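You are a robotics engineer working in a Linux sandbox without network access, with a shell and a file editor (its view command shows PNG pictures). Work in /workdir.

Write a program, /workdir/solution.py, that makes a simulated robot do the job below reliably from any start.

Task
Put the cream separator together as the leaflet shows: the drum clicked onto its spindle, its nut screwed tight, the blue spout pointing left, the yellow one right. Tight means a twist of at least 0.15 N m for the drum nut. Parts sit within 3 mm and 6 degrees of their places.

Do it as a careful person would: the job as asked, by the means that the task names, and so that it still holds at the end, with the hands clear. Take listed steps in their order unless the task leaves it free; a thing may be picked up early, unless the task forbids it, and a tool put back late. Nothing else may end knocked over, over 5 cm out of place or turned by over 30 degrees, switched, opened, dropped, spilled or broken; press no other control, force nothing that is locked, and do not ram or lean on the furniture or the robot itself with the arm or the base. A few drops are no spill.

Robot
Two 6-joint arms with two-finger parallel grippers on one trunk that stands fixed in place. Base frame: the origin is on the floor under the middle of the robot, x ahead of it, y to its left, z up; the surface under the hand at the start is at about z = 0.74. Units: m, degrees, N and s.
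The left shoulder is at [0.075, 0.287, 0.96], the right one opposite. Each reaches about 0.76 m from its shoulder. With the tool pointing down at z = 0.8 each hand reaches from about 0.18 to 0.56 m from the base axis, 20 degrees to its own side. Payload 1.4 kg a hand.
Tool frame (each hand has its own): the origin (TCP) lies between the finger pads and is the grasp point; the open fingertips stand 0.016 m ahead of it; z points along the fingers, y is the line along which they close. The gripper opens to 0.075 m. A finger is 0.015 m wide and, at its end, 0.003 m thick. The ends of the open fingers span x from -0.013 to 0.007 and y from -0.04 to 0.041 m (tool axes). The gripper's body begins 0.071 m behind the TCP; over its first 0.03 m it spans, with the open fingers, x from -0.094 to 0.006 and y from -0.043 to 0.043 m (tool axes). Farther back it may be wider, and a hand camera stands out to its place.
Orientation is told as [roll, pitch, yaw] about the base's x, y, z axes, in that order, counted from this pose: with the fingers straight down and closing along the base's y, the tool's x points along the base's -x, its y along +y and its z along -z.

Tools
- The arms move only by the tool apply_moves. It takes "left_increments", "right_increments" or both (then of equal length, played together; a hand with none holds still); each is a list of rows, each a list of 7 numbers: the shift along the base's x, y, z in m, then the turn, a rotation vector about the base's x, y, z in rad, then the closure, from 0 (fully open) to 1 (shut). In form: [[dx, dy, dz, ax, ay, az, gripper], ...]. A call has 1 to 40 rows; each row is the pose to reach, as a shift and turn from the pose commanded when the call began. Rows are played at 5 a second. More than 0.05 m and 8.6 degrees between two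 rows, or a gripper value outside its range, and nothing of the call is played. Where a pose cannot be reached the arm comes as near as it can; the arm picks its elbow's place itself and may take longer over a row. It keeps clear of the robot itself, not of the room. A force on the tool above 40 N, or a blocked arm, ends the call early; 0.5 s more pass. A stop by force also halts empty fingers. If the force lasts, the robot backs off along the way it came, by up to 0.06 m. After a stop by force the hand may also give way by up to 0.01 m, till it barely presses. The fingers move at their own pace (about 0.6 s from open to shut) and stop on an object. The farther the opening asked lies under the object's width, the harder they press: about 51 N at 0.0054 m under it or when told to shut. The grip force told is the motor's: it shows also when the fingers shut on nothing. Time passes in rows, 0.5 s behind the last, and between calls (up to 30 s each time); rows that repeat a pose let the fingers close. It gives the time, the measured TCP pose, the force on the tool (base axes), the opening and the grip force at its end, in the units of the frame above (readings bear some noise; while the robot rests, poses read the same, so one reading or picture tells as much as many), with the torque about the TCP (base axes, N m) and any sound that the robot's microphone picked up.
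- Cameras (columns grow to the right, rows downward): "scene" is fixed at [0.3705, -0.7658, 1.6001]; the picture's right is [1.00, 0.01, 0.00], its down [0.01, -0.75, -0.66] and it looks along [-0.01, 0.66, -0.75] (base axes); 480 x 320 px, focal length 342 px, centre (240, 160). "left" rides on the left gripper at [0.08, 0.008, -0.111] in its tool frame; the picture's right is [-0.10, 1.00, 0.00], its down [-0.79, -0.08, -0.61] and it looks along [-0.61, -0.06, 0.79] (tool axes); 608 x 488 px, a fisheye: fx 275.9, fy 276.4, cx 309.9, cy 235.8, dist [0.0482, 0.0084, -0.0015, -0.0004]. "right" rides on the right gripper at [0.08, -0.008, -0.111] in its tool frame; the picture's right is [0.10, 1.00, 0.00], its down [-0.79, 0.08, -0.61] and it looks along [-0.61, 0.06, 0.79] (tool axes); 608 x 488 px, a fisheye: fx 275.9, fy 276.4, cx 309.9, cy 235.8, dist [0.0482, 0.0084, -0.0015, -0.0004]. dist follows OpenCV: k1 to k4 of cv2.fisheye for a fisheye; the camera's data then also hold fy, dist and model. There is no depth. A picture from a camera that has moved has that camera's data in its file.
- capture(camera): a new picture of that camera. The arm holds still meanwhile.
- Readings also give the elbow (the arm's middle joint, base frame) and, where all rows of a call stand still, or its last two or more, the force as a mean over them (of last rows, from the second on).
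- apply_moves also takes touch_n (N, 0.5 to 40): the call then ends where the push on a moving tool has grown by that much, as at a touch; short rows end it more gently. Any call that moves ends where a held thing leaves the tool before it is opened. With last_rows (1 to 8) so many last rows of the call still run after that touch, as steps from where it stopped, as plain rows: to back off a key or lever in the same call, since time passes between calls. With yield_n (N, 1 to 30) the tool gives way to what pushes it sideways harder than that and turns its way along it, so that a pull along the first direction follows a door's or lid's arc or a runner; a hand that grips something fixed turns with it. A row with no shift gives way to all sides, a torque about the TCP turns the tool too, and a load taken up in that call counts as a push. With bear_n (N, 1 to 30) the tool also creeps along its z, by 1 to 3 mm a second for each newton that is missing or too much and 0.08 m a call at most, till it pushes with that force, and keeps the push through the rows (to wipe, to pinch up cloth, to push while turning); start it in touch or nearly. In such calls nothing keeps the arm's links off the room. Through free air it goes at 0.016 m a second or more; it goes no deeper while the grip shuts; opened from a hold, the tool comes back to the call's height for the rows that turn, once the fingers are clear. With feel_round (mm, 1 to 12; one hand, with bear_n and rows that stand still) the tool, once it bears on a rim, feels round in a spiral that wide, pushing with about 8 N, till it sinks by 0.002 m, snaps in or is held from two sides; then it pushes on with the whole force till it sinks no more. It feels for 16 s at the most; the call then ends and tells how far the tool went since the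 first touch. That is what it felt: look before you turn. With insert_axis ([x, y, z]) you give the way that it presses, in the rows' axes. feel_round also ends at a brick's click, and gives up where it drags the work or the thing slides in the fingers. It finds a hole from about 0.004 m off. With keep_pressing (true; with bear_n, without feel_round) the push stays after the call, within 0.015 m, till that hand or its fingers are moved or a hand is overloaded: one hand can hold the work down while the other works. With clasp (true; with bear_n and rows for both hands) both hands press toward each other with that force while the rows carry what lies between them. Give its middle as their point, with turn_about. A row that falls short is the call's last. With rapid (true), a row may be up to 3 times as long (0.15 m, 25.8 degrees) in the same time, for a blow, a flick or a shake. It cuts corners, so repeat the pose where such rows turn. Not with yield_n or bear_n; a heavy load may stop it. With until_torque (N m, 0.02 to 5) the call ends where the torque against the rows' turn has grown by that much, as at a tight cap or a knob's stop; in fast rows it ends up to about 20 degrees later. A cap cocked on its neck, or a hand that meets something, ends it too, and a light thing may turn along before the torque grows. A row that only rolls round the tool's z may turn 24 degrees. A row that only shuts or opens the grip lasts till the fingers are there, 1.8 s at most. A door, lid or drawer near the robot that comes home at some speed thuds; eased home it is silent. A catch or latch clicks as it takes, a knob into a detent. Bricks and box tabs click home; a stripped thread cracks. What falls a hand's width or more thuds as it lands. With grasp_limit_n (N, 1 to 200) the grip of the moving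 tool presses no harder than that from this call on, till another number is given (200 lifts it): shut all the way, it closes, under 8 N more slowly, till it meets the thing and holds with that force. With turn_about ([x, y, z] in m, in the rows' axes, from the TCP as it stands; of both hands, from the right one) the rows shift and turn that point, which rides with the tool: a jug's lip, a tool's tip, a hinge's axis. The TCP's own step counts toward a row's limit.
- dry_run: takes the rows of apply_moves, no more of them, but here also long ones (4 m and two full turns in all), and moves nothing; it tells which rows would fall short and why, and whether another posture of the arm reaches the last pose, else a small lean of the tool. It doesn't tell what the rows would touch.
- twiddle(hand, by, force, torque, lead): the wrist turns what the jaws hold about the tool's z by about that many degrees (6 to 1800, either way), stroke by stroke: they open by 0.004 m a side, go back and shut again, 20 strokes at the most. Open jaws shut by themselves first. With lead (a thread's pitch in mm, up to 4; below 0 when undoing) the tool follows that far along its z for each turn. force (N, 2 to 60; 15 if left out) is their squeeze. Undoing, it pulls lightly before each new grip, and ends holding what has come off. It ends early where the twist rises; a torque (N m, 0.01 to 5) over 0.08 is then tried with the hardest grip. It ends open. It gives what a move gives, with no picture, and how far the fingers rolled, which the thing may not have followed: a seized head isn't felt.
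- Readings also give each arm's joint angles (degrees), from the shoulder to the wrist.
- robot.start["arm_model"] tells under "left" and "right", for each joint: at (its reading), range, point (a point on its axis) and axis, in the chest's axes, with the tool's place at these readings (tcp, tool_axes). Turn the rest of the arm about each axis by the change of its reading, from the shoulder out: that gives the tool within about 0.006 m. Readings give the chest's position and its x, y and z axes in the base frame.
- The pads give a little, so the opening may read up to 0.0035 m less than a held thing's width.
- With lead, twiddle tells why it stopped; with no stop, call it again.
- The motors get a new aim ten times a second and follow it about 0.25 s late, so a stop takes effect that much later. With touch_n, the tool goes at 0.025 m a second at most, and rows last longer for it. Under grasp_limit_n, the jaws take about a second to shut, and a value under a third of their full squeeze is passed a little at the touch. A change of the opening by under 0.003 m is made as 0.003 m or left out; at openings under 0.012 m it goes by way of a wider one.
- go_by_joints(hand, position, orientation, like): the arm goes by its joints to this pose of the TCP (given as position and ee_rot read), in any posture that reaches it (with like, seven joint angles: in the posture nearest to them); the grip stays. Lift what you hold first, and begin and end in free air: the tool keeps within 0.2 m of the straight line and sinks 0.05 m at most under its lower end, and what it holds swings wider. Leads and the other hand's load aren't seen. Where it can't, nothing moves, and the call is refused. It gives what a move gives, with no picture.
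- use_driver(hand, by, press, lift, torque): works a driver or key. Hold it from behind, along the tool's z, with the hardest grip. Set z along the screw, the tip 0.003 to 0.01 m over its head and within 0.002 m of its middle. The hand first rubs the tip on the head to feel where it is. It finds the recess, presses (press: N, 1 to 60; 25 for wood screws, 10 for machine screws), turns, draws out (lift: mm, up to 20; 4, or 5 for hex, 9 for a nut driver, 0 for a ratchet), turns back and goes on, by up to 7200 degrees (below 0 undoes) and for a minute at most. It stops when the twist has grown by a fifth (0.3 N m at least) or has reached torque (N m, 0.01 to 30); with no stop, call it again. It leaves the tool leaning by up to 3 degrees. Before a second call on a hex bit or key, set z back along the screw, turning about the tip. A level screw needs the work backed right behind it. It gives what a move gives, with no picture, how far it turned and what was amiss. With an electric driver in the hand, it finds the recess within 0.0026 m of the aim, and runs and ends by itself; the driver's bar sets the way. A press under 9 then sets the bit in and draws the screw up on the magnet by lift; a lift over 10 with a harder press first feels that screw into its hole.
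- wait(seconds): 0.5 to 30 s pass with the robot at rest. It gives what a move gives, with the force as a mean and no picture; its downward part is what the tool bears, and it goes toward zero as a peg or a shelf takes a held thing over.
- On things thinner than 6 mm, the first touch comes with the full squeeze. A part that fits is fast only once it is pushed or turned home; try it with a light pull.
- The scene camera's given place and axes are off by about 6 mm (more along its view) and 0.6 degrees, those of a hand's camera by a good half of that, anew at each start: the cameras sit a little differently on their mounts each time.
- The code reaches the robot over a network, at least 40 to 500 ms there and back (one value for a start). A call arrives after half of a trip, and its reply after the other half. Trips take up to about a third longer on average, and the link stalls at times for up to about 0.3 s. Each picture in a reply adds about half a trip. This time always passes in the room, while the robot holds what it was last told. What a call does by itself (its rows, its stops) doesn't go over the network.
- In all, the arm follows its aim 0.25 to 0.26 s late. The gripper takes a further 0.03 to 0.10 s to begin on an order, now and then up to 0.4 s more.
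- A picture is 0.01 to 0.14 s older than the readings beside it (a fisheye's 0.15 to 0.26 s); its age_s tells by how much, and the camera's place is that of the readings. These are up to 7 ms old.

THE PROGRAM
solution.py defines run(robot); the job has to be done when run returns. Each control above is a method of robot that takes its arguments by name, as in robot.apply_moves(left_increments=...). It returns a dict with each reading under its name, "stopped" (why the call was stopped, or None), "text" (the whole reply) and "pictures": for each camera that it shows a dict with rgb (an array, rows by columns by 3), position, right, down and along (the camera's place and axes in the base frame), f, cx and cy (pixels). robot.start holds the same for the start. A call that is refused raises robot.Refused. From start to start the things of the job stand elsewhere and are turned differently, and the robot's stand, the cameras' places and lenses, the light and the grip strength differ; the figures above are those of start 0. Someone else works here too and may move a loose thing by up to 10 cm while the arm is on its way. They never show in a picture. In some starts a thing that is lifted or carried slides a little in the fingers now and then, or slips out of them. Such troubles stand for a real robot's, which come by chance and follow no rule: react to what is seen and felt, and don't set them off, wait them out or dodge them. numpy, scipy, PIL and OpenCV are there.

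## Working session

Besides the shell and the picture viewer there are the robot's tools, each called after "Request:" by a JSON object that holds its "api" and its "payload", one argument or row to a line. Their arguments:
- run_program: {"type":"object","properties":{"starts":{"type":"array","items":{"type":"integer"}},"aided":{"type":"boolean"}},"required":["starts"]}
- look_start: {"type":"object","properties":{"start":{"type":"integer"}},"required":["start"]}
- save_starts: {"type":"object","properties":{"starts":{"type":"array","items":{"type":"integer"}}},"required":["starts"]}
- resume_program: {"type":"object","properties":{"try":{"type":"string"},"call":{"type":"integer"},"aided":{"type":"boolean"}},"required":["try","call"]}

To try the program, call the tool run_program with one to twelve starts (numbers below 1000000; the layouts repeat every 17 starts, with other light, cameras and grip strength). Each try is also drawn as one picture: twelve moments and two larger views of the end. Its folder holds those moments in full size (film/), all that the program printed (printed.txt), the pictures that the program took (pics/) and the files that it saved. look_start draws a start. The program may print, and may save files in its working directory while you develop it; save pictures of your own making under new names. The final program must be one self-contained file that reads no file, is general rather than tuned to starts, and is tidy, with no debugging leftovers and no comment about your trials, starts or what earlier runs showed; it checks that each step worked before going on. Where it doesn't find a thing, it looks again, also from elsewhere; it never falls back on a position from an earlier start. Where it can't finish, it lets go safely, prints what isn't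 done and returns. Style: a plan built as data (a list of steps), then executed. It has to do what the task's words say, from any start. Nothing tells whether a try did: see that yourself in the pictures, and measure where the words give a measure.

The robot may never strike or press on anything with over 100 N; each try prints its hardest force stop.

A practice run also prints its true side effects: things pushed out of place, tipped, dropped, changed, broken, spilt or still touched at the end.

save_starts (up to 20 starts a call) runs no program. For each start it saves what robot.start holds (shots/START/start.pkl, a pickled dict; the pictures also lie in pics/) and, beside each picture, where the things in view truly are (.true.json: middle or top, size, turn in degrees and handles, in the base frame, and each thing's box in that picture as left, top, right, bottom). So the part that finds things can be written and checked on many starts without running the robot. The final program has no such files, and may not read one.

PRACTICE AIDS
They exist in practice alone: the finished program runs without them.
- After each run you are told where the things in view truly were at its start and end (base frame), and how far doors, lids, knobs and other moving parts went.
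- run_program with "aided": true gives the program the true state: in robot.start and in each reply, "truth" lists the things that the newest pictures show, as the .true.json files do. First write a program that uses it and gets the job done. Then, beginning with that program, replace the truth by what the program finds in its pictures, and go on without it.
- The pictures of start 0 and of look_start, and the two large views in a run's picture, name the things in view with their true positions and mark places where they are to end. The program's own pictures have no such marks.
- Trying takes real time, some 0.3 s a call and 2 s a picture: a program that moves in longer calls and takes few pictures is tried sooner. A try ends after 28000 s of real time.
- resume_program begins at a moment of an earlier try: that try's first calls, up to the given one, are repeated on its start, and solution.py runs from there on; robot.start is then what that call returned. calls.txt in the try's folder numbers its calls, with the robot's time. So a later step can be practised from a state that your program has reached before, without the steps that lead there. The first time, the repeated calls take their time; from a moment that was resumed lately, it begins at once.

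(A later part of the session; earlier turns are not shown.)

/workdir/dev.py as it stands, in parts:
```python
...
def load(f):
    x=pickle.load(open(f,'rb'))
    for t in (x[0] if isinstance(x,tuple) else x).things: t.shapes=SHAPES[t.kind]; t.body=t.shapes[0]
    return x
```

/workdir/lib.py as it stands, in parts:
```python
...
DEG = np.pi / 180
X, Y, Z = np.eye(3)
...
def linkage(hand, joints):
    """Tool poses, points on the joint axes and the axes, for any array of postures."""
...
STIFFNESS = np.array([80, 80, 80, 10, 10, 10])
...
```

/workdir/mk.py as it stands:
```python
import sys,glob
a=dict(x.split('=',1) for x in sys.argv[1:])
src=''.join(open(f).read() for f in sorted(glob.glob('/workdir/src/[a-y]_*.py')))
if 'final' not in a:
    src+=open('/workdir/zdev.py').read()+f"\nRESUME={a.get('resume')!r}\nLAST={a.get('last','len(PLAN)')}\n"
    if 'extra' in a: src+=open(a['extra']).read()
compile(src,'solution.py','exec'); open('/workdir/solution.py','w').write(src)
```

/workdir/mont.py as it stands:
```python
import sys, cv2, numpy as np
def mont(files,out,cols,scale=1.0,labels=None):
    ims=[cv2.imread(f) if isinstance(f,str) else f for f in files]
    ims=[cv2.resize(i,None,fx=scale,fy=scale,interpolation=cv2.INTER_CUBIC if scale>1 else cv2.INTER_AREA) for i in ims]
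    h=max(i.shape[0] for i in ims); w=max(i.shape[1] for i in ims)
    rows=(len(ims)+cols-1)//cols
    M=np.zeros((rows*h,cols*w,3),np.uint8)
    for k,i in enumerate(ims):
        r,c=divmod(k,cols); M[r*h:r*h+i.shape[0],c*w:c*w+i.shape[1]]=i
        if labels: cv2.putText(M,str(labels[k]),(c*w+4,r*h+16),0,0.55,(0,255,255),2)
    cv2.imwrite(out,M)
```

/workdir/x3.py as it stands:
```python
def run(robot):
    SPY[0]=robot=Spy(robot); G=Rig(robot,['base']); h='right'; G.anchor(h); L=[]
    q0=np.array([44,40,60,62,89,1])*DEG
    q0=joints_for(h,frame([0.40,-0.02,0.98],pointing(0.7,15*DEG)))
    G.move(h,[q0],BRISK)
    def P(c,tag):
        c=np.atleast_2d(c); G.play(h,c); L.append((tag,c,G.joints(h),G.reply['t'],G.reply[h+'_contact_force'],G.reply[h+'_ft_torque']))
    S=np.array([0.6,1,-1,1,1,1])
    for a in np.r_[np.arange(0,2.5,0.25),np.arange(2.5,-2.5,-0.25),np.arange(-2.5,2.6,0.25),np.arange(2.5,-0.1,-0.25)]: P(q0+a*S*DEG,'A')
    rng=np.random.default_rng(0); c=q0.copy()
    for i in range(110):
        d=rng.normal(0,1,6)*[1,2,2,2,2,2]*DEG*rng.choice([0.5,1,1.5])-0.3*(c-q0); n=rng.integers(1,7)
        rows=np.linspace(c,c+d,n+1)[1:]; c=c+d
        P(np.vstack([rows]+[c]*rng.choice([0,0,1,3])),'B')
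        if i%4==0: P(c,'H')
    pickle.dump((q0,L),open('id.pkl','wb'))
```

Request:
{"api": "run_program", "payload": {
  "starts": [6]
}}

```text
start 6: the program ran to its end; ended at 297 s after 202 calls; force stops 0; side effects: none; picture: runs/020_start6/film.png
truly, at the start (base frame, m): cone disc middle [0.328, -0.198, 0.771], turned -100.0 degrees; cone disc middle [0.313, -0.285, 0.771], turned -100.0 degrees; cone disc middle [0.297, -0.371, 0.771], turned -100.0 degrees; cone disc middle [0.414, -0.213, 0.771], turned -100.0 degrees; cone disc middle [0.399, -0.3, 0.771], turned -100.0 degrees; cone disc middle [0.384, -0.387, 0.771], turned -100.0 degrees; top disc middle [0.501, -0.229, 0.777], turned -100.0 degrees; drum hood middle [0.266, 0.139, 0.769], turned -64.0 degrees; skim spout middle [0.283, 0.427, 0.765], turned 80.0 degrees; cream spout middle [0.464, 0.209, 0.765], turned 105.0 degrees; float chamber middle [0.566, 0.42, 0.758], turned -70.0 degrees; milk float middle [0.304, 0.041, 0.748], turned 17.0 degrees; milk tank middle [0.662, 0.092, 0.79], turned -86.0 degrees; tank stopper middle [0.471, -0.402, 0.813], turned -100.0 degrees; drum bottom middle [0.321, -0.077, 0.784], turned -71.0 degrees; drum nut middle [0.527, 0.053, 0.746], turned -11.0 degrees
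truly, at the end (base frame, m): cone disc middle [0.328, -0.198, 0.771], turned -100.0 degrees; cone disc middle [0.313, -0.285, 0.771], turned -100.0 degrees; cone disc middle [0.297, -0.371, 0.771], turned -100.0 degrees; cone disc middle [0.414, -0.213, 0.771], turned -100.0 degrees; cone disc middle [0.399, -0.3, 0.771], turned -100.0 degrees; cone disc middle [0.384, -0.387, 0.771], turned -100.0 degrees; top disc middle [0.501, -0.229, 0.777], turned -100.0 degrees; drum hood middle [0.266, 0.139, 0.769], turned -64.0 degrees; skim spout middle [0.283, 0.427, 0.765], turned 80.0 degrees; cream spout middle [0.464, 0.209, 0.765], turned 105.0 degrees; float chamber middle [0.566, 0.42, 0.758], turned -70.0 degrees; milk float middle [0.304, 0.041, 0.748], turned 17.0 degrees; milk tank middle [0.662, 0.092, 0.79], turned -86.0 degrees; tank stopper middle [0.471, -0.402, 0.813], turned -100.0 degrees; drum bottom middle [0.321, -0.077, 0.784], turned -71.0 degrees; drum nut middle [0.527, 0.053, 0.746], turned -11.0 degrees
```

```bash
cd /workdir; cat > t16.py <<'EOF'
from dev import *
import matplotlib; matplotlib.use('Agg'); import matplotlib.pyplot as plt
q0,L=pickle.load(open(glob.glob('runs/020*/id.pkl')[0],'rb'))
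fig,ax=plt.subplots(2,6,figsize=(18,8))
A=[l for l in L if l[0]=='A']; c=np.array([l[1][-1] for l in A]); q=np.array([l[2] for l in A])
for j in range(6): ax[0,j].plot((c-q0)[:,j]/DEG,(c-q)[:,j]/DEG,'.-'); ax[0,j].grid()
c=np.array([l[1][-1] for l in L]); q=np.array([l[2] for l in L]); tg=np.array([l[0] for l in L])[1:]
for j in range(6):
    for t in 'BH': ax[1,j].plot(np.diff(q[:,j])[tg==t]/DEG,(c-q)[1:,j][tg==t]/DEG,'.')
    ax[1,j].grid(); ax[1,j].set_xlim(-4,4)
plt.tight_layout(); plt.savefig('v/a.png',dpi=85)
EOF
python3 t16.py
```

```text
Traceback (most recent call last):
  File "/workdir/t16.py", line 2, in <module>
    import matplotlib; matplotlib.use('Agg'); import matplotlib.pyplot as plt
    ^^^^^^^^^^^^^^^^^
ModuleNotFoundError: No module named 'matplotlib'
```

```bash
cd /workdir; cat > plot.py <<'EOF'
import cv2,numpy as np
def panel(series,W=320,H=300,title='',xl=None,yl=None):
    im=np.full((H,W,3),255,np.uint8); X=np.concatenate([s[0] for s in series]); Y=np.concatenate([s[1] for s in series])
    xl=xl or (X.min(),X.max()); yl=yl or (Y.min()-0.05,Y.max()+0.05)
    f=lambda x,y:(int(30+(x-xl[0])/(xl[1]-xl[0])*(W-35)),int(H-15-(y-yl[0])/(yl[1]-yl[0])*(H-30)))
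    def ticks(a,b):
        s=10**np.floor(np.log10((b-a)/3)); s*=[1,2,5,10][int(np.searchsorted([1.5,3.5,7],(b-a)/5/s))]; return np.arange(np.ceil(a/s)*s,b,s)
    for t in ticks(*xl): cv2.line(im,f(t,yl[0]),f(t,yl[1]),(220,)*3); cv2.putText(im,f'{t:.3g}',(f(t,0)[0]-6,H-3),0,0.33,(0,0,0))
    for t in ticks(*yl): cv2.line(im,f(xl[0],t),f(xl[1],t),(220,)*3); cv2.putText(im,f'{round(t,6):.3g}',(0,f(0,t)[1]+3),0,0.33,(0,0,0))
    for k,s in enumerate(series):
        col=[(200,0,0),(0,0,220),(0,150,0),(0,120,200),(150,0,150)][k%5]; P=[f(*p) for p in zip(s[0],s[1])]
        for p in P: cv2.circle(im,p,2,col,-1)
        if len(s)>2: cv2.polylines(im,[np.array(P)],False,col)
    cv2.putText(im,title,(35,11),0,0.4,(0,0,0)); return im
def grid(rows,f='/workdir/v/a.png'): cv2.imwrite(f,np.vstack([np.hstack(r) for r in rows]))
EOF
cat > t16.py <<'EOF'
from dev import *
from plot import *
q0,L=pickle.load(open(glob.glob('runs/020*/id.pkl')[0],'rb'))
A=[l for l in L if l[0]=='A']; c=np.array([l[1][-1] for l in A]); q=np.array([l[2] for l in A])
r1=[panel([((c-q0)[:,j]/DEG,(c-q)[:,j]/DEG,1)],title=f'j{j+1} trail vs cmd') for j in range(5)]
c=np.array([l[1][-1] for l in L]); q=np.array([l[2] for l in L]); tg=np.array([l[0] for l in L])[1:]
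r2=[panel([(np.diff(q[:,j])[tg==t]/DEG,(c-q)[1:,j][tg==t]/DEG) for t in 'BH'],xl=(-4,4),title='trail vs moved') for j in range(5)]
r3=[panel([((q-q0)[1:,j][m]/DEG,(c-q)[1:,j][m]/DEG) for m in (np.diff(q[:,j])>0.3*DEG,np.diff(q[:,j])<-0.3*DEG)],title='trail vs q') for j in range(5)]
grid([r1,r2,r3])
EOF
python3 t16.py
```

```text
(no output)
```

View /workdir/v/a.png

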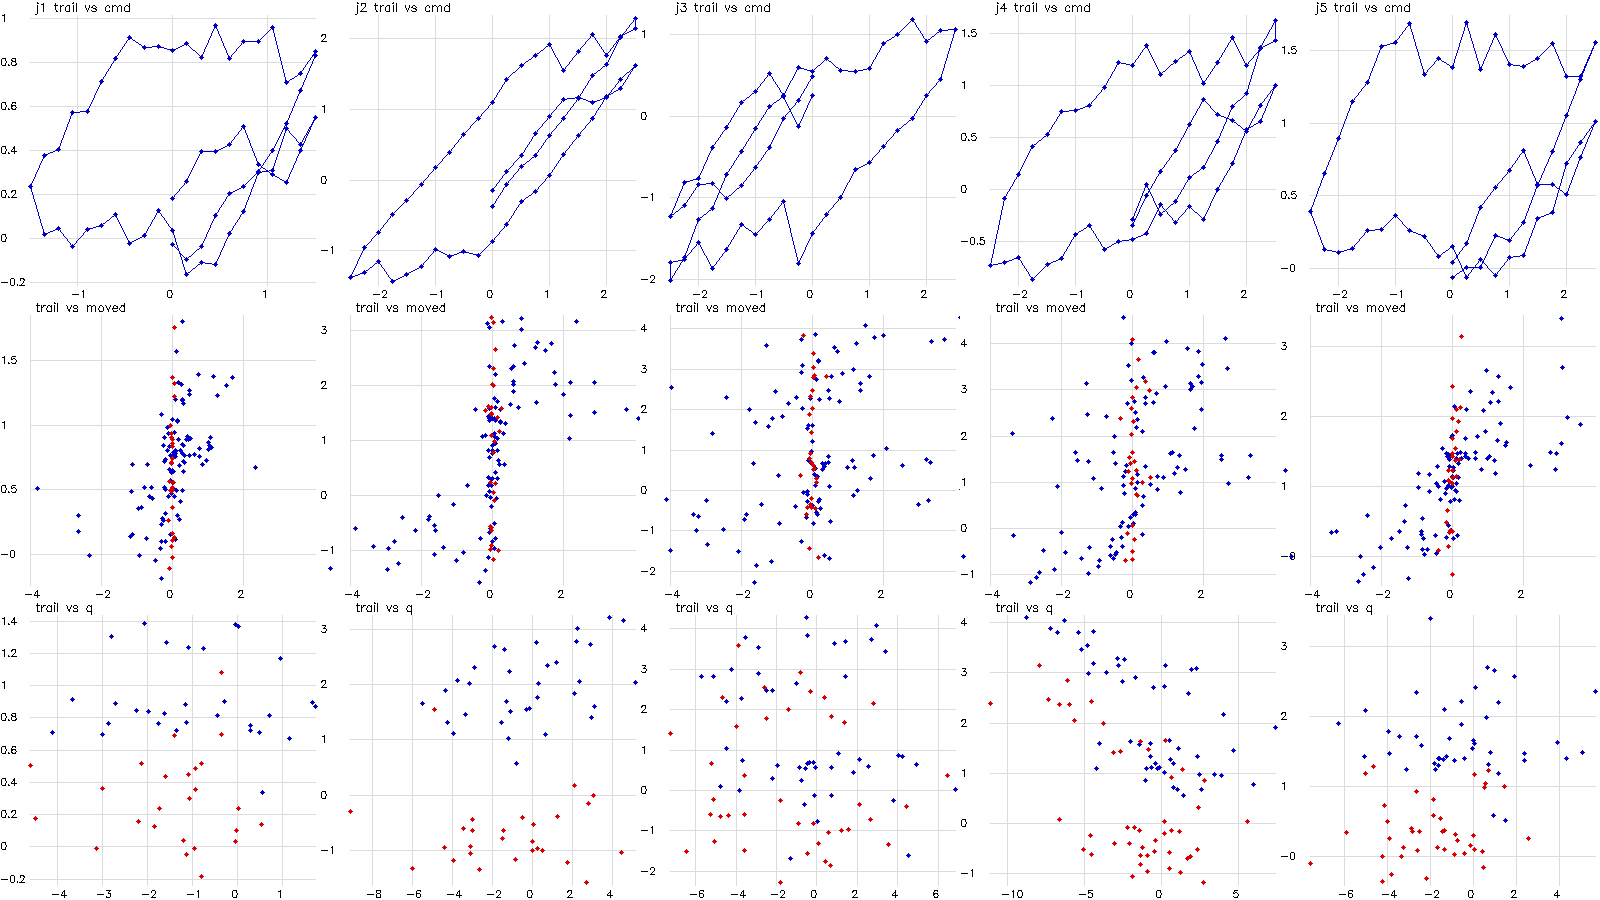

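```bash
cd /workdir; cat > t16.py <<'EOF'
from dev import *
from plot import *
q0,L=pickle.load(open(glob.glob('runs/020*/id.pkl')[0],'rb'))
c=np.array([l[1][-1] for l in L]); q=np.array([l[2] for l in L]); n=np.arange(len(L))
tau=[]
for l in L:
    tool,pts,ax=linkage('right',l[2]); tau.append(-(np.cross(ax,tool[:3,3]-pts)@l[4]+ax@l[5]))
tr=np.array(tau)/STIFFNESS
r1=[panel([(n,(c-q)[:,j]/DEG,1),(n,tr[:,j]/DEG,1)],W=530,title=f'j{j+1} trail; from torque') for j in range(3)]
r2=[panel([(n,(c-q-tr)[:,j]/DEG,1)],W=530,title=f'j{j+1} diff') for j in range(3)]
r3=[panel([(n,(c-q-tr)[:,j]/DEG,1)],W=530,title=f'j{j+1} diff') for j in range(3,6)]
grid([r1,r2,r3])
EOF
python3 t16.py
```

```text
(no output)
```

View /workdir/v/a.png

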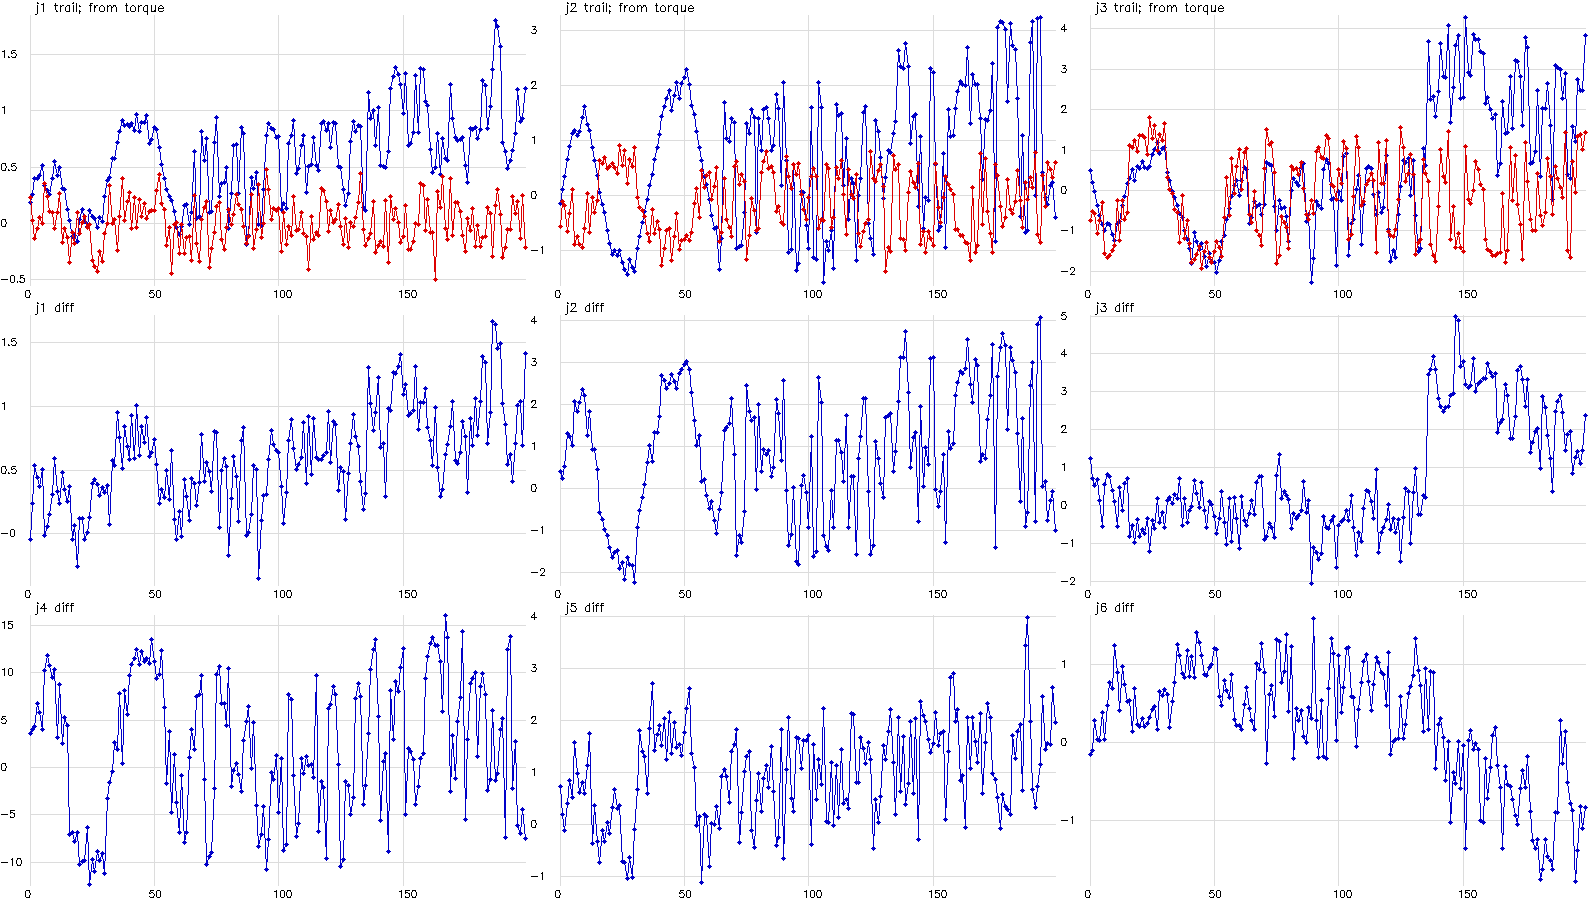

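```bash
cd /workdir; cat > t16.py <<'EOF'
from dev import *
q0,L=pickle.load(open(glob.glob('runs/020*/id.pkl')[0],'rb'))
c=np.array([l[1][-1] for l in L]); q=np.array([l[2] for l in L]); n=np.arange(len(L))
print(q0/DEG)
for i in range(62): print(i,f'{(c[i]-q0)[1]/DEG:5.2f}',' '.join(f'{x:5.2f}' for x in (q[i]-q0)/DEG),' | ',' '.join(f'{x:5.2f}' for x in (c[i]-q[i])/DEG),np.array(L[i][4]))
EOF
python3 t16.py
```

```text
[39.47 35.48 57.19 72.33 89.84 -0.61]
0  0.00 -0.18  0.15 -0.49  0.35 -0.04  0.22  |   0.18 -0.15  0.49 -0.35  0.04 -0.22 [-1.7 -2.2 -2. ]
1  0.25 -0.11  0.13 -0.44  0.31  0.08  0.29  |   0.26  0.12  0.19 -0.06  0.17 -0.04 [-2.3 -2.  -0.6]
2  0.50 -0.10  0.15 -0.48  0.32  0.08  0.30  |   0.40  0.35 -0.02  0.18  0.42  0.20 [-2.6 -1.6 -0.8]
3  0.75  0.05  0.10 -0.37  0.38  0.19  0.35  |   0.40  0.65 -0.38  0.37  0.56  0.40 [-3.5 -2.9 -2.5]
4  1.00  0.17  0.10 -0.38  0.38  0.32  0.46  |   0.43  0.90 -0.62  0.62  0.68  0.54 [-2.6 -2.6 -1.3]
5  1.25  0.24  0.12 -0.40  0.39  0.44  0.53  |   0.51  1.13 -0.85  0.86  0.81  0.72 [-1.8 -1.7  0.1]
6  1.50  0.56  0.32 -0.50  0.78  0.92  0.84  |   0.34  1.18 -1.00  0.72  0.58  0.66 [-4.4 -5.3 -3.4]
7  1.75  0.76  0.65 -0.93  1.08  1.17  1.03  |   0.29  1.10 -0.82  0.67  0.58  0.72 [-5.7 -5.8 -3. ]
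8  2.00  0.95  0.83 -1.16  1.44  1.49  1.12  |   0.25  1.17 -0.84  0.56  0.51  0.88 [-5.3 -4.9 -3.3]
9  2.25  0.95  0.83 -1.16  1.44  1.49  1.12  |   0.40  1.42 -1.09  0.81  0.76  1.13 [-4.4 -4.3 -3.5]
10  2.50  0.95  0.88 -1.27  1.50  1.49  1.12  |   0.55  1.62 -1.23  1.00  1.01  1.38 [-5.2 -4.3 -2.4]
11  2.25  0.92  0.96 -1.44  1.59  1.38  1.09  |   0.43  1.29 -0.81  0.66  0.87  1.16 [-1.2 -1.5  0. ]
12  2.00  0.70  0.82 -1.24  1.42  1.28  1.07  |   0.50  1.18 -0.76  0.58  0.72  0.93 [-3.7 -4.3 -2.4]
13  1.75  0.74  0.88 -1.37  1.50  1.36  1.01  |   0.31  0.87 -0.38  0.25  0.39  0.74 [-1.5 -0.5 -0.1]
14  1.50  0.60  0.87 -1.36  1.50  1.15  0.97  |   0.30  0.63 -0.14  0.00  0.35  0.53 [-2.9 -2.1 -1.1]
15  1.25  0.63  0.89 -1.42  1.54  1.16  1.00  |   0.12  0.36  0.17 -0.29  0.09  0.25 [-2.8 -1.7 -0.4]
16  1.00  0.58  0.94 -1.30  1.17  0.93  0.85  |   0.02  0.06  0.30 -0.17  0.07  0.15 [3.1 4.1 2.5]
17  0.75  0.57  0.91 -1.28  1.07  0.80  0.75  |  -0.12 -0.16  0.53 -0.32 -0.05 -0.00 [3.5 3.3 2.3]
18  0.50  0.41  0.80 -0.76  0.65  0.44  0.50  |  -0.11 -0.30  0.26 -0.15  0.06  0.00 [3.8 4.2 2.7]
19  0.25  0.31  0.88 -0.85  0.67  0.31  0.40  |  -0.16 -0.63  0.60 -0.42 -0.06 -0.15 [3.6 2.8 1.9]
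20  0.00 -0.03  0.87 -0.55  0.48 -0.15  0.17  |   0.03 -0.87  0.55 -0.48  0.15 -0.17 [5.2 4.8 2.2]
21 -0.25 -0.28  0.82 -0.47  0.26 -0.34 -0.17  |   0.13 -1.07  0.72 -0.51  0.09 -0.08 [5.1 4.4 2.3]
22 -0.50 -0.31  0.50 -0.07  0.08 -0.72 -0.49  |   0.01 -1.00  0.57 -0.58  0.22 -0.01 [5.2 4.2 2.1]
23 -0.75 -0.42  0.33  0.20 -0.41 -1.01 -0.79  |  -0.03 -1.08  0.55 -0.34  0.26  0.04 [3.2 2.9 1.6]
24 -1.00 -0.71 -0.01  0.41 -0.56 -1.36 -0.97  |   0.11 -0.99  0.59 -0.44  0.36 -0.03 [6.3 5.4 3.4]
25 -1.25 -0.81 -0.03  0.36 -0.58 -1.52 -1.16  |   0.06 -1.22  0.89 -0.67  0.27 -0.09 [4.3 5.  2.2]
26 -1.50 -0.94 -0.16  0.50 -0.78 -1.76 -1.28  |   0.04 -1.34  1.00 -0.72  0.26 -0.22 [4.8 5.7 3.2]
27 -1.75 -1.01 -0.32  0.56 -0.88 -1.89 -1.35  |  -0.04 -1.43  1.19 -0.87  0.14 -0.40 [3.6 4.8 1.1]
28 -2.00 -1.25 -0.84  1.08 -1.35 -2.11 -2.05  |   0.05 -1.16  0.92 -0.65  0.11  0.05 [4.4 4.8 2.6]
29 -2.25 -1.37 -0.95  1.20 -1.55 -2.38 -2.26  |   0.02 -1.30  1.05 -0.70  0.13  0.01 [3.9 4.7 2.2]
30 -2.50 -1.74 -1.12  1.43 -1.77 -2.89 -2.62  |   0.24 -1.38  1.07 -0.73  0.39  0.12 [5.5 5.  3.4]
31 -2.25 -1.73 -1.29  1.80 -2.16 -2.90 -2.60  |   0.38 -0.96  0.45 -0.09  0.65  0.35 [1.8 1.6 0.1]
32 -2.00 -1.60 -1.26  1.75 -2.15 -2.90 -2.58  |   0.40 -0.74  0.25  0.15  0.90  0.58 [ 1.5 -0.2 -0.8]
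33 -1.75 -1.62 -1.26  1.77 -2.17 -2.90 -2.60  |   0.57 -0.49 -0.02  0.42  1.15  0.85 [ 0.5  0.3 -0.9]
34 -1.50 -1.48 -1.21  1.68 -2.03 -2.78 -2.56  |   0.58 -0.29 -0.18  0.53  1.28  1.06 [-1.  -1.1 -1.4]
35 -1.25 -1.47 -1.19  1.62 -2.00 -2.78 -2.55  |   0.72 -0.06 -0.37  0.75  1.53  1.30 [-0.9  0.1 -2.3]
36 -1.00 -1.42 -1.18  1.57 -1.76 -2.55 -2.50  |   0.82  0.18 -0.57  0.76  1.55  1.50 [-3.7 -3.4 -3.2]
37 -0.75 -1.36 -1.13  1.41 -1.56 -2.43 -2.45  |   0.91  0.38 -0.66  0.81  1.68  1.70 [ 1.1 -1.  -0.9]
38 -0.50 -1.17 -1.15  1.50 -1.48 -1.83 -1.78  |   0.87  0.65 -1.00  0.98  1.33  1.28 [-3.7 -3.3 -2.6]
39 -0.25 -1.02 -1.12  1.45 -1.47 -1.69 -1.65  |   0.87  0.87 -1.20  1.22  1.44  1.40 [-1.9 -2.4 -1.7]
40  0.00 -0.86 -1.10  1.44 -1.20 -1.38 -1.30  |   0.86  1.10 -1.44  1.20  1.38  1.30 [-4.1 -4.6 -2.5]
41  0.25 -0.74 -1.18  1.56 -1.13 -1.44 -1.18  |   0.89  1.43 -1.81  1.38  1.69  1.43 [-5.  -4.1 -4.6]
42  0.50 -0.52 -1.12  0.55 -0.61 -0.87 -0.88  |   0.82  1.62 -1.05  1.11  1.37  1.38 [-5.1 -5.3 -3.7]
43  0.75 -0.52 -1.01  0.51 -0.48 -0.86 -0.87  |   0.97  1.76 -1.26  1.23  1.61  1.62 [-6.1 -5.  -2.6]
44  1.00 -0.22 -0.91  0.45 -0.33 -0.40 -0.68  |   0.82  1.91 -1.45  1.33  1.40  1.68 [-4.8 -4.9 -2.5]
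45  1.25 -0.15 -0.30  0.07  0.23 -0.14 -0.14  |   0.90  1.55 -1.32  1.02  1.39  1.39 [-6.  -5.3 -4.5]
46  1.50  0.01 -0.32  0.14  0.28  0.06  0.21  |   0.89  1.82 -1.64  1.22  1.44  1.29 [-5.  -5.  -2.9]
47  1.75  0.09 -0.31  0.12  0.29  0.20  0.38  |   0.96  2.06 -1.87  1.46  1.55  1.37 [-5.4 -4.9 -1.6]
48  2.00  0.49  0.24 -0.45  0.81  0.68  0.67  |   0.71  1.76 -1.55  1.19  1.32  1.33 [-5.2 -4.9 -3.8]
49  2.25  0.60  0.21 -0.50  0.89  0.93  0.88  |   0.75  2.04 -1.75  1.36  1.32  1.37 [-6.3 -5.9 -3.2]
50  2.50  0.65  0.35 -0.71  1.06  0.94  0.92  |   0.85  2.15 -1.79  1.44  1.56  1.58 [-4.9 -4.7 -3. ]
51  2.50  0.67  0.21 -0.48  0.87  0.95  0.94  |   0.83  2.29 -2.02  1.63  1.55  1.56 [-3.6 -4.3 -2.8]
52  2.25  0.68  0.23 -0.52  0.88  0.95  0.95  |   0.67  2.02 -1.73  1.37  1.30  1.30 [-3.6 -5.  -3.1]
53  2.00  0.68  0.37 -0.74  1.08  0.95  0.95  |   0.52  1.63 -1.26  0.92  1.05  1.05 [-5.9 -5.9 -2.8]
54  1.75  0.65  0.27 -0.63  0.95  0.94  0.93  |   0.40  1.48 -1.12  0.80  0.81  0.82 [-2.8 -2.8 -0.7]
55  1.50  0.60  0.34 -0.78  1.04  0.93  0.87  |   0.30  1.16 -0.72  0.46  0.57  0.63 [0.9 1.5 0.6]
56  1.25  0.51  0.38 -0.82  1.04  0.94  0.89  |   0.24  0.87 -0.43  0.21  0.31  0.36 [-2.1 -1.5 -1.5]
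57  1.00  0.39  0.36 -0.85  0.89  0.81  0.77  |   0.21  0.64 -0.15  0.11  0.19  0.23 [1.7 3.4 1.8]
58  0.75  0.35  0.40 -0.87  0.87  0.52  0.83  |   0.10  0.35  0.12 -0.12  0.23 -0.08 [-1.  -0.6  0.4]
59  0.50  0.34  0.30 -0.75  0.74  0.49  0.72  |  -0.04  0.20  0.25 -0.24  0.01 -0.22 [1.8 1.7 1.4]
60  0.25  0.25  0.31 -0.12  0.21  0.24  0.53  |  -0.10 -0.06 -0.13  0.04  0.01 -0.28 [3.3 4.  1.8]
61  0.00  0.03  0.37 -0.26  0.29  0.06  0.22  |  -0.03 -0.37  0.26 -0.29 -0.06 -0.22 [ 0.2  0.4 -0.2]
```

```bash
cd /workdir; sed -i "s/^    q0=np.array.*/    G.anchor('left'); G.move('left',[joints_for('left',mirrored('left',PARKED))],BRISK)/; s/frame(\[0.40,-0.02,0.98\]/frame([0.40,0.0,0.93]/" x3.py; python3 mk.py extra=x3.py
```

```text
(no output)
```

Request:
{"api": "run_program", "payload": {
  "starts": [6]
}}

```text
start 6: the program ran to its end; ended at 304 s after 204 calls; force stops 0; side effects: none; picture: runs/021_start6/film.png
truly, at the start (base frame, m): cone disc middle [0.328, -0.198, 0.771], turned -100.0 degrees; cone disc middle [0.313, -0.285, 0.771], turned -100.0 degrees; cone disc middle [0.297, -0.371, 0.771], turned -100.0 degrees; cone disc middle [0.414, -0.213, 0.771], turned -100.0 degrees; cone disc middle [0.399, -0.3, 0.771], turned -100.0 degrees; cone disc middle [0.384, -0.387, 0.771], turned -100.0 degrees; top disc middle [0.501, -0.229, 0.777], turned -100.0 degrees; drum hood middle [0.266, 0.139, 0.769], turned -64.0 degrees; skim spout middle [0.283, 0.427, 0.765], turned 80.0 degrees; cream spout middle [0.464, 0.209, 0.765], turned 105.0 degrees; float chamber middle [0.566, 0.42, 0.758], turned -70.0 degrees; milk float middle [0.304, 0.041, 0.748], turned 17.0 degrees; milk tank middle [0.662, 0.092,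 0.79], turned -86.0 degrees; tank stopper middle [0.471, -0.402, 0.813], turned -100.0 degrees; drum bottom middle [0.321, -0.077, 0.784], turned -71.0 degrees; drum nut middle [0.527, 0.053, 0.746], turned -11.0 degrees
truly, at the end (base frame, m): cone disc middle [0.328, -0.198, 0.771], turned -100.0 degrees; cone disc middle [0.313, -0.285, 0.771], turned -100.0 degrees; cone disc middle [0.297, -0.371, 0.771], turned -100.0 degrees; cone disc middle [0.414, -0.213, 0.771], turned -100.0 degrees; cone disc middle [0.399, -0.3, 0.771], turned -100.0 degrees; cone disc middle [0.384, -0.387, 0.771], turned -100.0 degrees; top disc middle [0.501, -0.229, 0.777], turned -100.0 degrees; drum hood middle [0.266, 0.139, 0.769], turned -64.0 degrees; skim spout middle [0.283, 0.427, 0.765], turned 80.0 degrees; cream spout middle [0.464, 0.209, 0.765], turned 105.0 degrees; float chamber middle [0.566, 0.42, 0.758], turned -70.0 degrees; milk float middle [0.304, 0.041, 0.748], turned 17.0 degrees; milk tank middle [0.662, 0.092, 0.79], turned -86.0 degrees; tank stopper middle [0.471, -0.402, 0.813], turned -100.0 degrees; drum bottom middle [0.321, -0.077, 0.784], turned -71.0 degrees; drum nut middle [0.527, 0.053, 0.746], turned -11.0 degrees
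```

```bash
cd /workdir; cat runs/021*/trace.txt; cat > t16.py <<'EOF'
from dev import *
from plot import *
q0,L=pickle.load(open(glob.glob('runs/021*/id.pkl')[0],'rb'))
A=[l for l in L if l[0]=='A']; c=np.array([l[1][-1] for l in A]); q=np.array([l[2] for l in A])
r1=[panel([((c-q0)[:,j]/DEG,(c-q)[:,j]/DEG,1)],title=f'j{j+1} trail vs cmd') for j in range(5)]
c=np.array([l[1][-1] for l in L]); q=np.array([l[2] for l in L]); tg=np.array([l[0] for l in L])[1:]
r2=[panel([(np.diff(q[:,j])[tg==t]/DEG,(c-q)[1:,j][tg==t]/DEG) for t in 'BH'],xl=(-4,4),title='trail vs moved') for j in range(5)]
n=np.arange(1,len(L))
r3=[panel([(n[m],(c-q)[1:,j][m]/DEG) for m in (np.diff(q[:,j])>0.3*DEG,np.diff(q[:,j])<-0.3*DEG)],title='trail vs n') for j in range(5)]
grid([r1,r2,r3])
EOF
python3 t16.py
```

```text
(no output)
```

View /workdir/v/a.png

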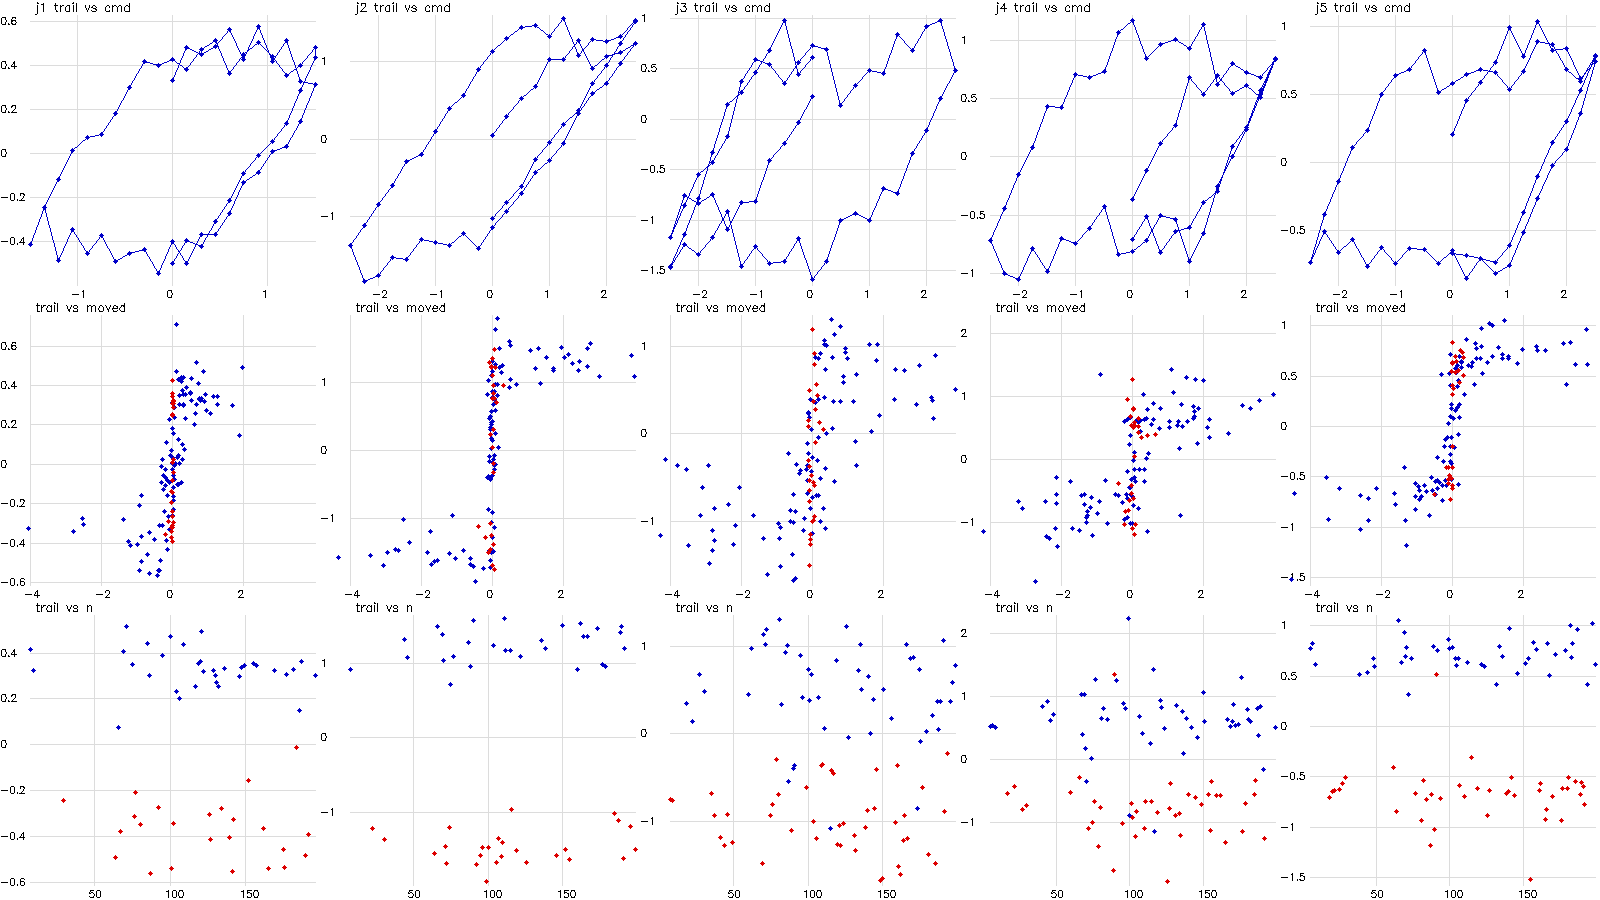

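```bash
cd /workdir; cat > t16.py <<'EOF'
from dev import *
q0,L=pickle.load(open(glob.glob('runs/021*/id.pkl')[0],'rb'))
c=np.array([l[1][-1] for l in L]); q=np.array([l[2] for l in L]); n=np.arange(len(L))
print(q0/DEG)
for i in list(range(4,11))+list(range(18,31))+list(range(38,52)): print(i,f'{(c[i]-q0)[1]/DEG:5.2f}',' '.join(f'{x:5.2f}' for x in (q[i]-q[i-1])/DEG),' | ',' '.join(f'{x:5.2f}' for x in (c[i]-q[i])/DEG))
print('holds')
for i in range(62,len(L)):
    if L[i][0]=='H' and i<140: print(i,len(L[i-1][1]),' '.join(f'{x:5.2f}' for x in (q[i-1]-q[i-2])/DEG),' | ',' '.join(f'{x:5.2f}' for x in (q[i]-q[i-1])/DEG),' | ',' '.join(f'{x:5.2f}' for x in (c[i]-q[i])/DEG))
EOF
python3 t16.py
```

```text
[41.43 37.73 64.97 62.31 90.34  1.27]
4  1.00  0.07 -0.09  0.15 -0.16 -0.00 -0.03  |   0.56  1.03 -0.81  0.68  0.99  0.57
5  1.25  0.29  0.25 -0.24  0.40  0.46  0.28  |   0.42  1.03 -0.82  0.53  0.78  0.54
6  1.50 -0.00 -0.00  0.02  0.08 -0.00 -0.00  |   0.58  1.28 -1.09  0.70  1.03  0.79
7  1.75  0.31  0.61 -0.59  0.41  0.46  0.31  |   0.41  0.92 -0.75  0.54  0.82  0.73
8  2.00  0.05  0.10 -0.16  0.18  0.23  0.15  |   0.51  1.08 -0.83  0.61  0.84  0.83
9  2.25  0.34  0.21 -0.33  0.35  0.47  0.33  |   0.32  1.12 -0.76  0.51  0.62  0.75
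10  2.50  0.16  0.13  0.17 -0.08  0.13  0.16  |   0.31  1.24 -1.17  0.84  0.74  0.84
18  0.50 -0.15  0.01  0.44 -0.28 -0.36 -0.63  |  -0.37 -0.69  0.35 -0.50 -0.70 -0.46
19  0.25 -0.02 -0.01  0.03 -0.03 -0.10 -0.02  |  -0.50 -0.94  0.57 -0.72 -0.85 -0.69
20  0.00 -0.25 -0.05  0.08 -0.15 -0.46 -0.24  |  -0.40 -1.14  0.73 -0.82 -0.64 -0.70
21 -0.25 -0.00  0.03  0.29 -0.22 -0.15 -0.20  |  -0.55 -1.42  0.69 -0.84 -0.74 -0.75
22 -0.50 -0.26 -0.45  0.80 -0.67 -0.35 -0.25  |  -0.44 -1.22  0.14 -0.43 -0.64 -0.75
23 -0.75 -0.13 -0.10  0.05 -0.06 -0.25 -0.23  |  -0.46 -1.37  0.34 -0.61 -0.63 -0.77
24 -1.00 -0.11 -0.28  0.10 -0.12 -0.15 -0.21  |  -0.49 -1.34  0.49 -0.74 -0.74 -0.81
25 -1.25 -0.27 -0.29  0.28 -0.29 -0.36 -0.26  |  -0.38 -1.29  0.46 -0.70 -0.62 -0.80
26 -1.50 -0.07  0.00 -0.14  0.03 -0.12 -0.07  |  -0.46 -1.55  0.84 -0.98 -0.76 -0.98
27 -1.75 -0.26 -0.27  0.42 -0.45 -0.44 -0.54  |  -0.35 -1.53  0.68 -0.79 -0.57 -0.69
28 -2.00 -0.01 -0.02  0.01  0.01 -0.15 -0.20  |  -0.49 -1.76  0.92 -1.05 -0.66 -0.74
29 -2.25 -0.39 -0.18  0.18 -0.30 -0.40 -0.38  |  -0.25 -1.83  0.98 -1.00 -0.51 -0.61
30 -2.50  0.02 -0.71  0.75 -0.54 -0.03 -0.08  |  -0.42 -1.37  0.48 -0.72 -0.73 -0.78
38 -0.50  0.04  0.08 -0.18  0.20  0.11  0.03  |   0.41  0.57 -1.00  0.73  0.82  1.05
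39 -0.25  0.17 -0.09  0.16 -0.08  0.55  0.54  |   0.40  0.91 -1.41  1.06  0.52  0.76
40  0.00  0.13  0.02 -0.07  0.15  0.19  0.31  |   0.42  1.13 -1.59  1.16  0.58  0.69
41  0.25  0.19  0.08 -0.66  0.58  0.18  0.28  |   0.38  1.30 -1.18  0.84  0.65  0.66
42  0.50  0.06  0.10 -0.02  0.12  0.21  0.06  |   0.47  1.45 -1.41  0.96  0.69  0.85
43  0.75  0.11  0.23 -0.23  0.21  0.28  0.30  |   0.51  1.47 -1.43  1.01  0.66  0.80
44  1.00  0.30  0.39 -0.41  0.33  0.37  0.29  |   0.36  1.33 -1.26  0.92  0.54  0.76
45  1.25  0.06  0.02 -0.06  0.04  0.12  0.06  |   0.45  1.56 -1.46  1.14  0.67  0.95
46  1.50  0.10  0.73 -0.79  0.77  0.03  0.20  |   0.50  1.08 -0.91  0.62  0.89  1.01
47  1.75  0.21  0.03  0.01  0.07  0.27  0.30  |   0.44  1.29 -1.17  0.80  0.87  0.95
48  2.00  0.24  0.28 -0.08  0.32  0.44  0.24  |   0.35  1.26 -1.34  0.73  0.68  0.97
49  2.25  0.10  0.18 -0.35  0.30  0.34  0.59  |   0.40  1.33 -1.24  0.68  0.59  0.63
50  2.50  0.07  0.04 -0.02  0.09  0.06  0.26  |   0.48  1.54 -1.46  0.83  0.79  0.62
51  2.50  0.04  0.02 -0.00 -0.01  0.01  0.04  |   0.44  1.53 -1.46  0.84  0.78  0.57
holds
63 7 -0.11 -0.00  0.92 -0.06 -1.33 -0.00  |  -0.00 -0.04  0.06 -0.03 -0.00 -0.00  |  -0.26 -1.25  0.91 -0.41 -0.41 -0.06
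68 4 -0.49  0.15 -0.05  0.31  0.97 -0.09  |   0.01  0.04 -0.08  0.63  0.20  0.01  |  -0.39  0.77 -0.77  0.40  0.44  0.36
73 5 -0.22 -3.07  4.90 -2.16  0.33 -0.41  |   0.00  0.00  0.00  0.00  0.00  0.00  |  -0.24 -1.69  1.19 -1.09  0.32 -0.65
78 2 -0.93  3.99  0.23  1.78 -1.63 -0.13  |  -0.02 -0.00  0.00  0.00 -0.10 -0.02  |  -0.19  1.10 -1.00  1.27 -0.56 -0.30
83 6  0.18  0.19  2.91  0.79 -0.41 -0.44  |   0.02 -0.07  0.21 -0.14 -0.02 -0.07  |   0.32  1.29  0.13  0.96 -0.52 -0.57
88 1 -0.44  2.23  0.62 -0.22 -1.28 -0.63  |  -0.20  0.32  0.02  0.18 -0.50 -0.11  |  -0.36  0.96 -0.56  0.44 -0.68 -0.71
93 7 -2.52 -0.54 -0.03 -0.21  2.62 -0.81  |   0.02  0.04 -0.12  0.08  0.11  0.02  |  -0.29 -1.75 -0.31 -1.02  0.65 -0.52
98 8  0.24 -0.09  0.24  3.31 -0.07  0.81  |   0.01  0.02 -0.04  0.02 -0.02 -0.09  |   0.43 -0.19 -0.47  0.80  0.54  0.79
103 6 -2.79 -0.05  1.23 -1.29  1.28 -0.08  |  -0.02 -0.11  0.11 -0.11  0.09 -0.02  |  -0.32 -1.51  0.56 -0.81  0.70  0.44
108 6 -0.30 -2.33  3.33  1.75 -0.80 -0.52  |  -0.01  0.03 -0.08  0.16 -0.18  0.09  |  -0.08 -1.39  0.49  0.53 -0.41 -0.52
113 4  0.19  2.41  0.08 -0.14  0.56 -1.02  |  -0.00 -0.04  0.08 -0.05 -0.00 -0.00  |   0.01  1.22  0.28  0.69  0.64 -0.71
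118 5  0.64  0.05 -0.37  0.41  0.15  1.01  |   0.00  0.04 -0.09  0.05  0.02  0.10  |   0.25 -0.32 -0.37 -1.19  0.38  0.39
123 3  0.89  3.00 -3.49  6.06  3.44 -1.38  |   0.01 -0.01 -0.06  0.17  0.07 -0.09  |   0.31  1.10 -1.21  0.66  0.54 -0.55
128 1 -1.17 -0.14  4.52 -3.07 -0.92 -1.12  |  -0.12  0.12 -0.12 -0.40 -0.11 -0.30  |  -0.29  0.70  0.08 -0.37 -0.52 -0.47
133 8  1.08 -0.05 -2.80  3.08  3.20 -0.02  |   0.01  0.03 -0.07  0.04  0.00  0.01  |   0.25  0.31 -1.26  0.82  0.41  0.09
138 5 -0.06  0.06  0.01  0.45 -0.28  0.04  |   0.02  0.04 -0.08  0.05  0.00  0.02  |   0.03  0.83 -0.64  0.05 -0.58  0.23
```

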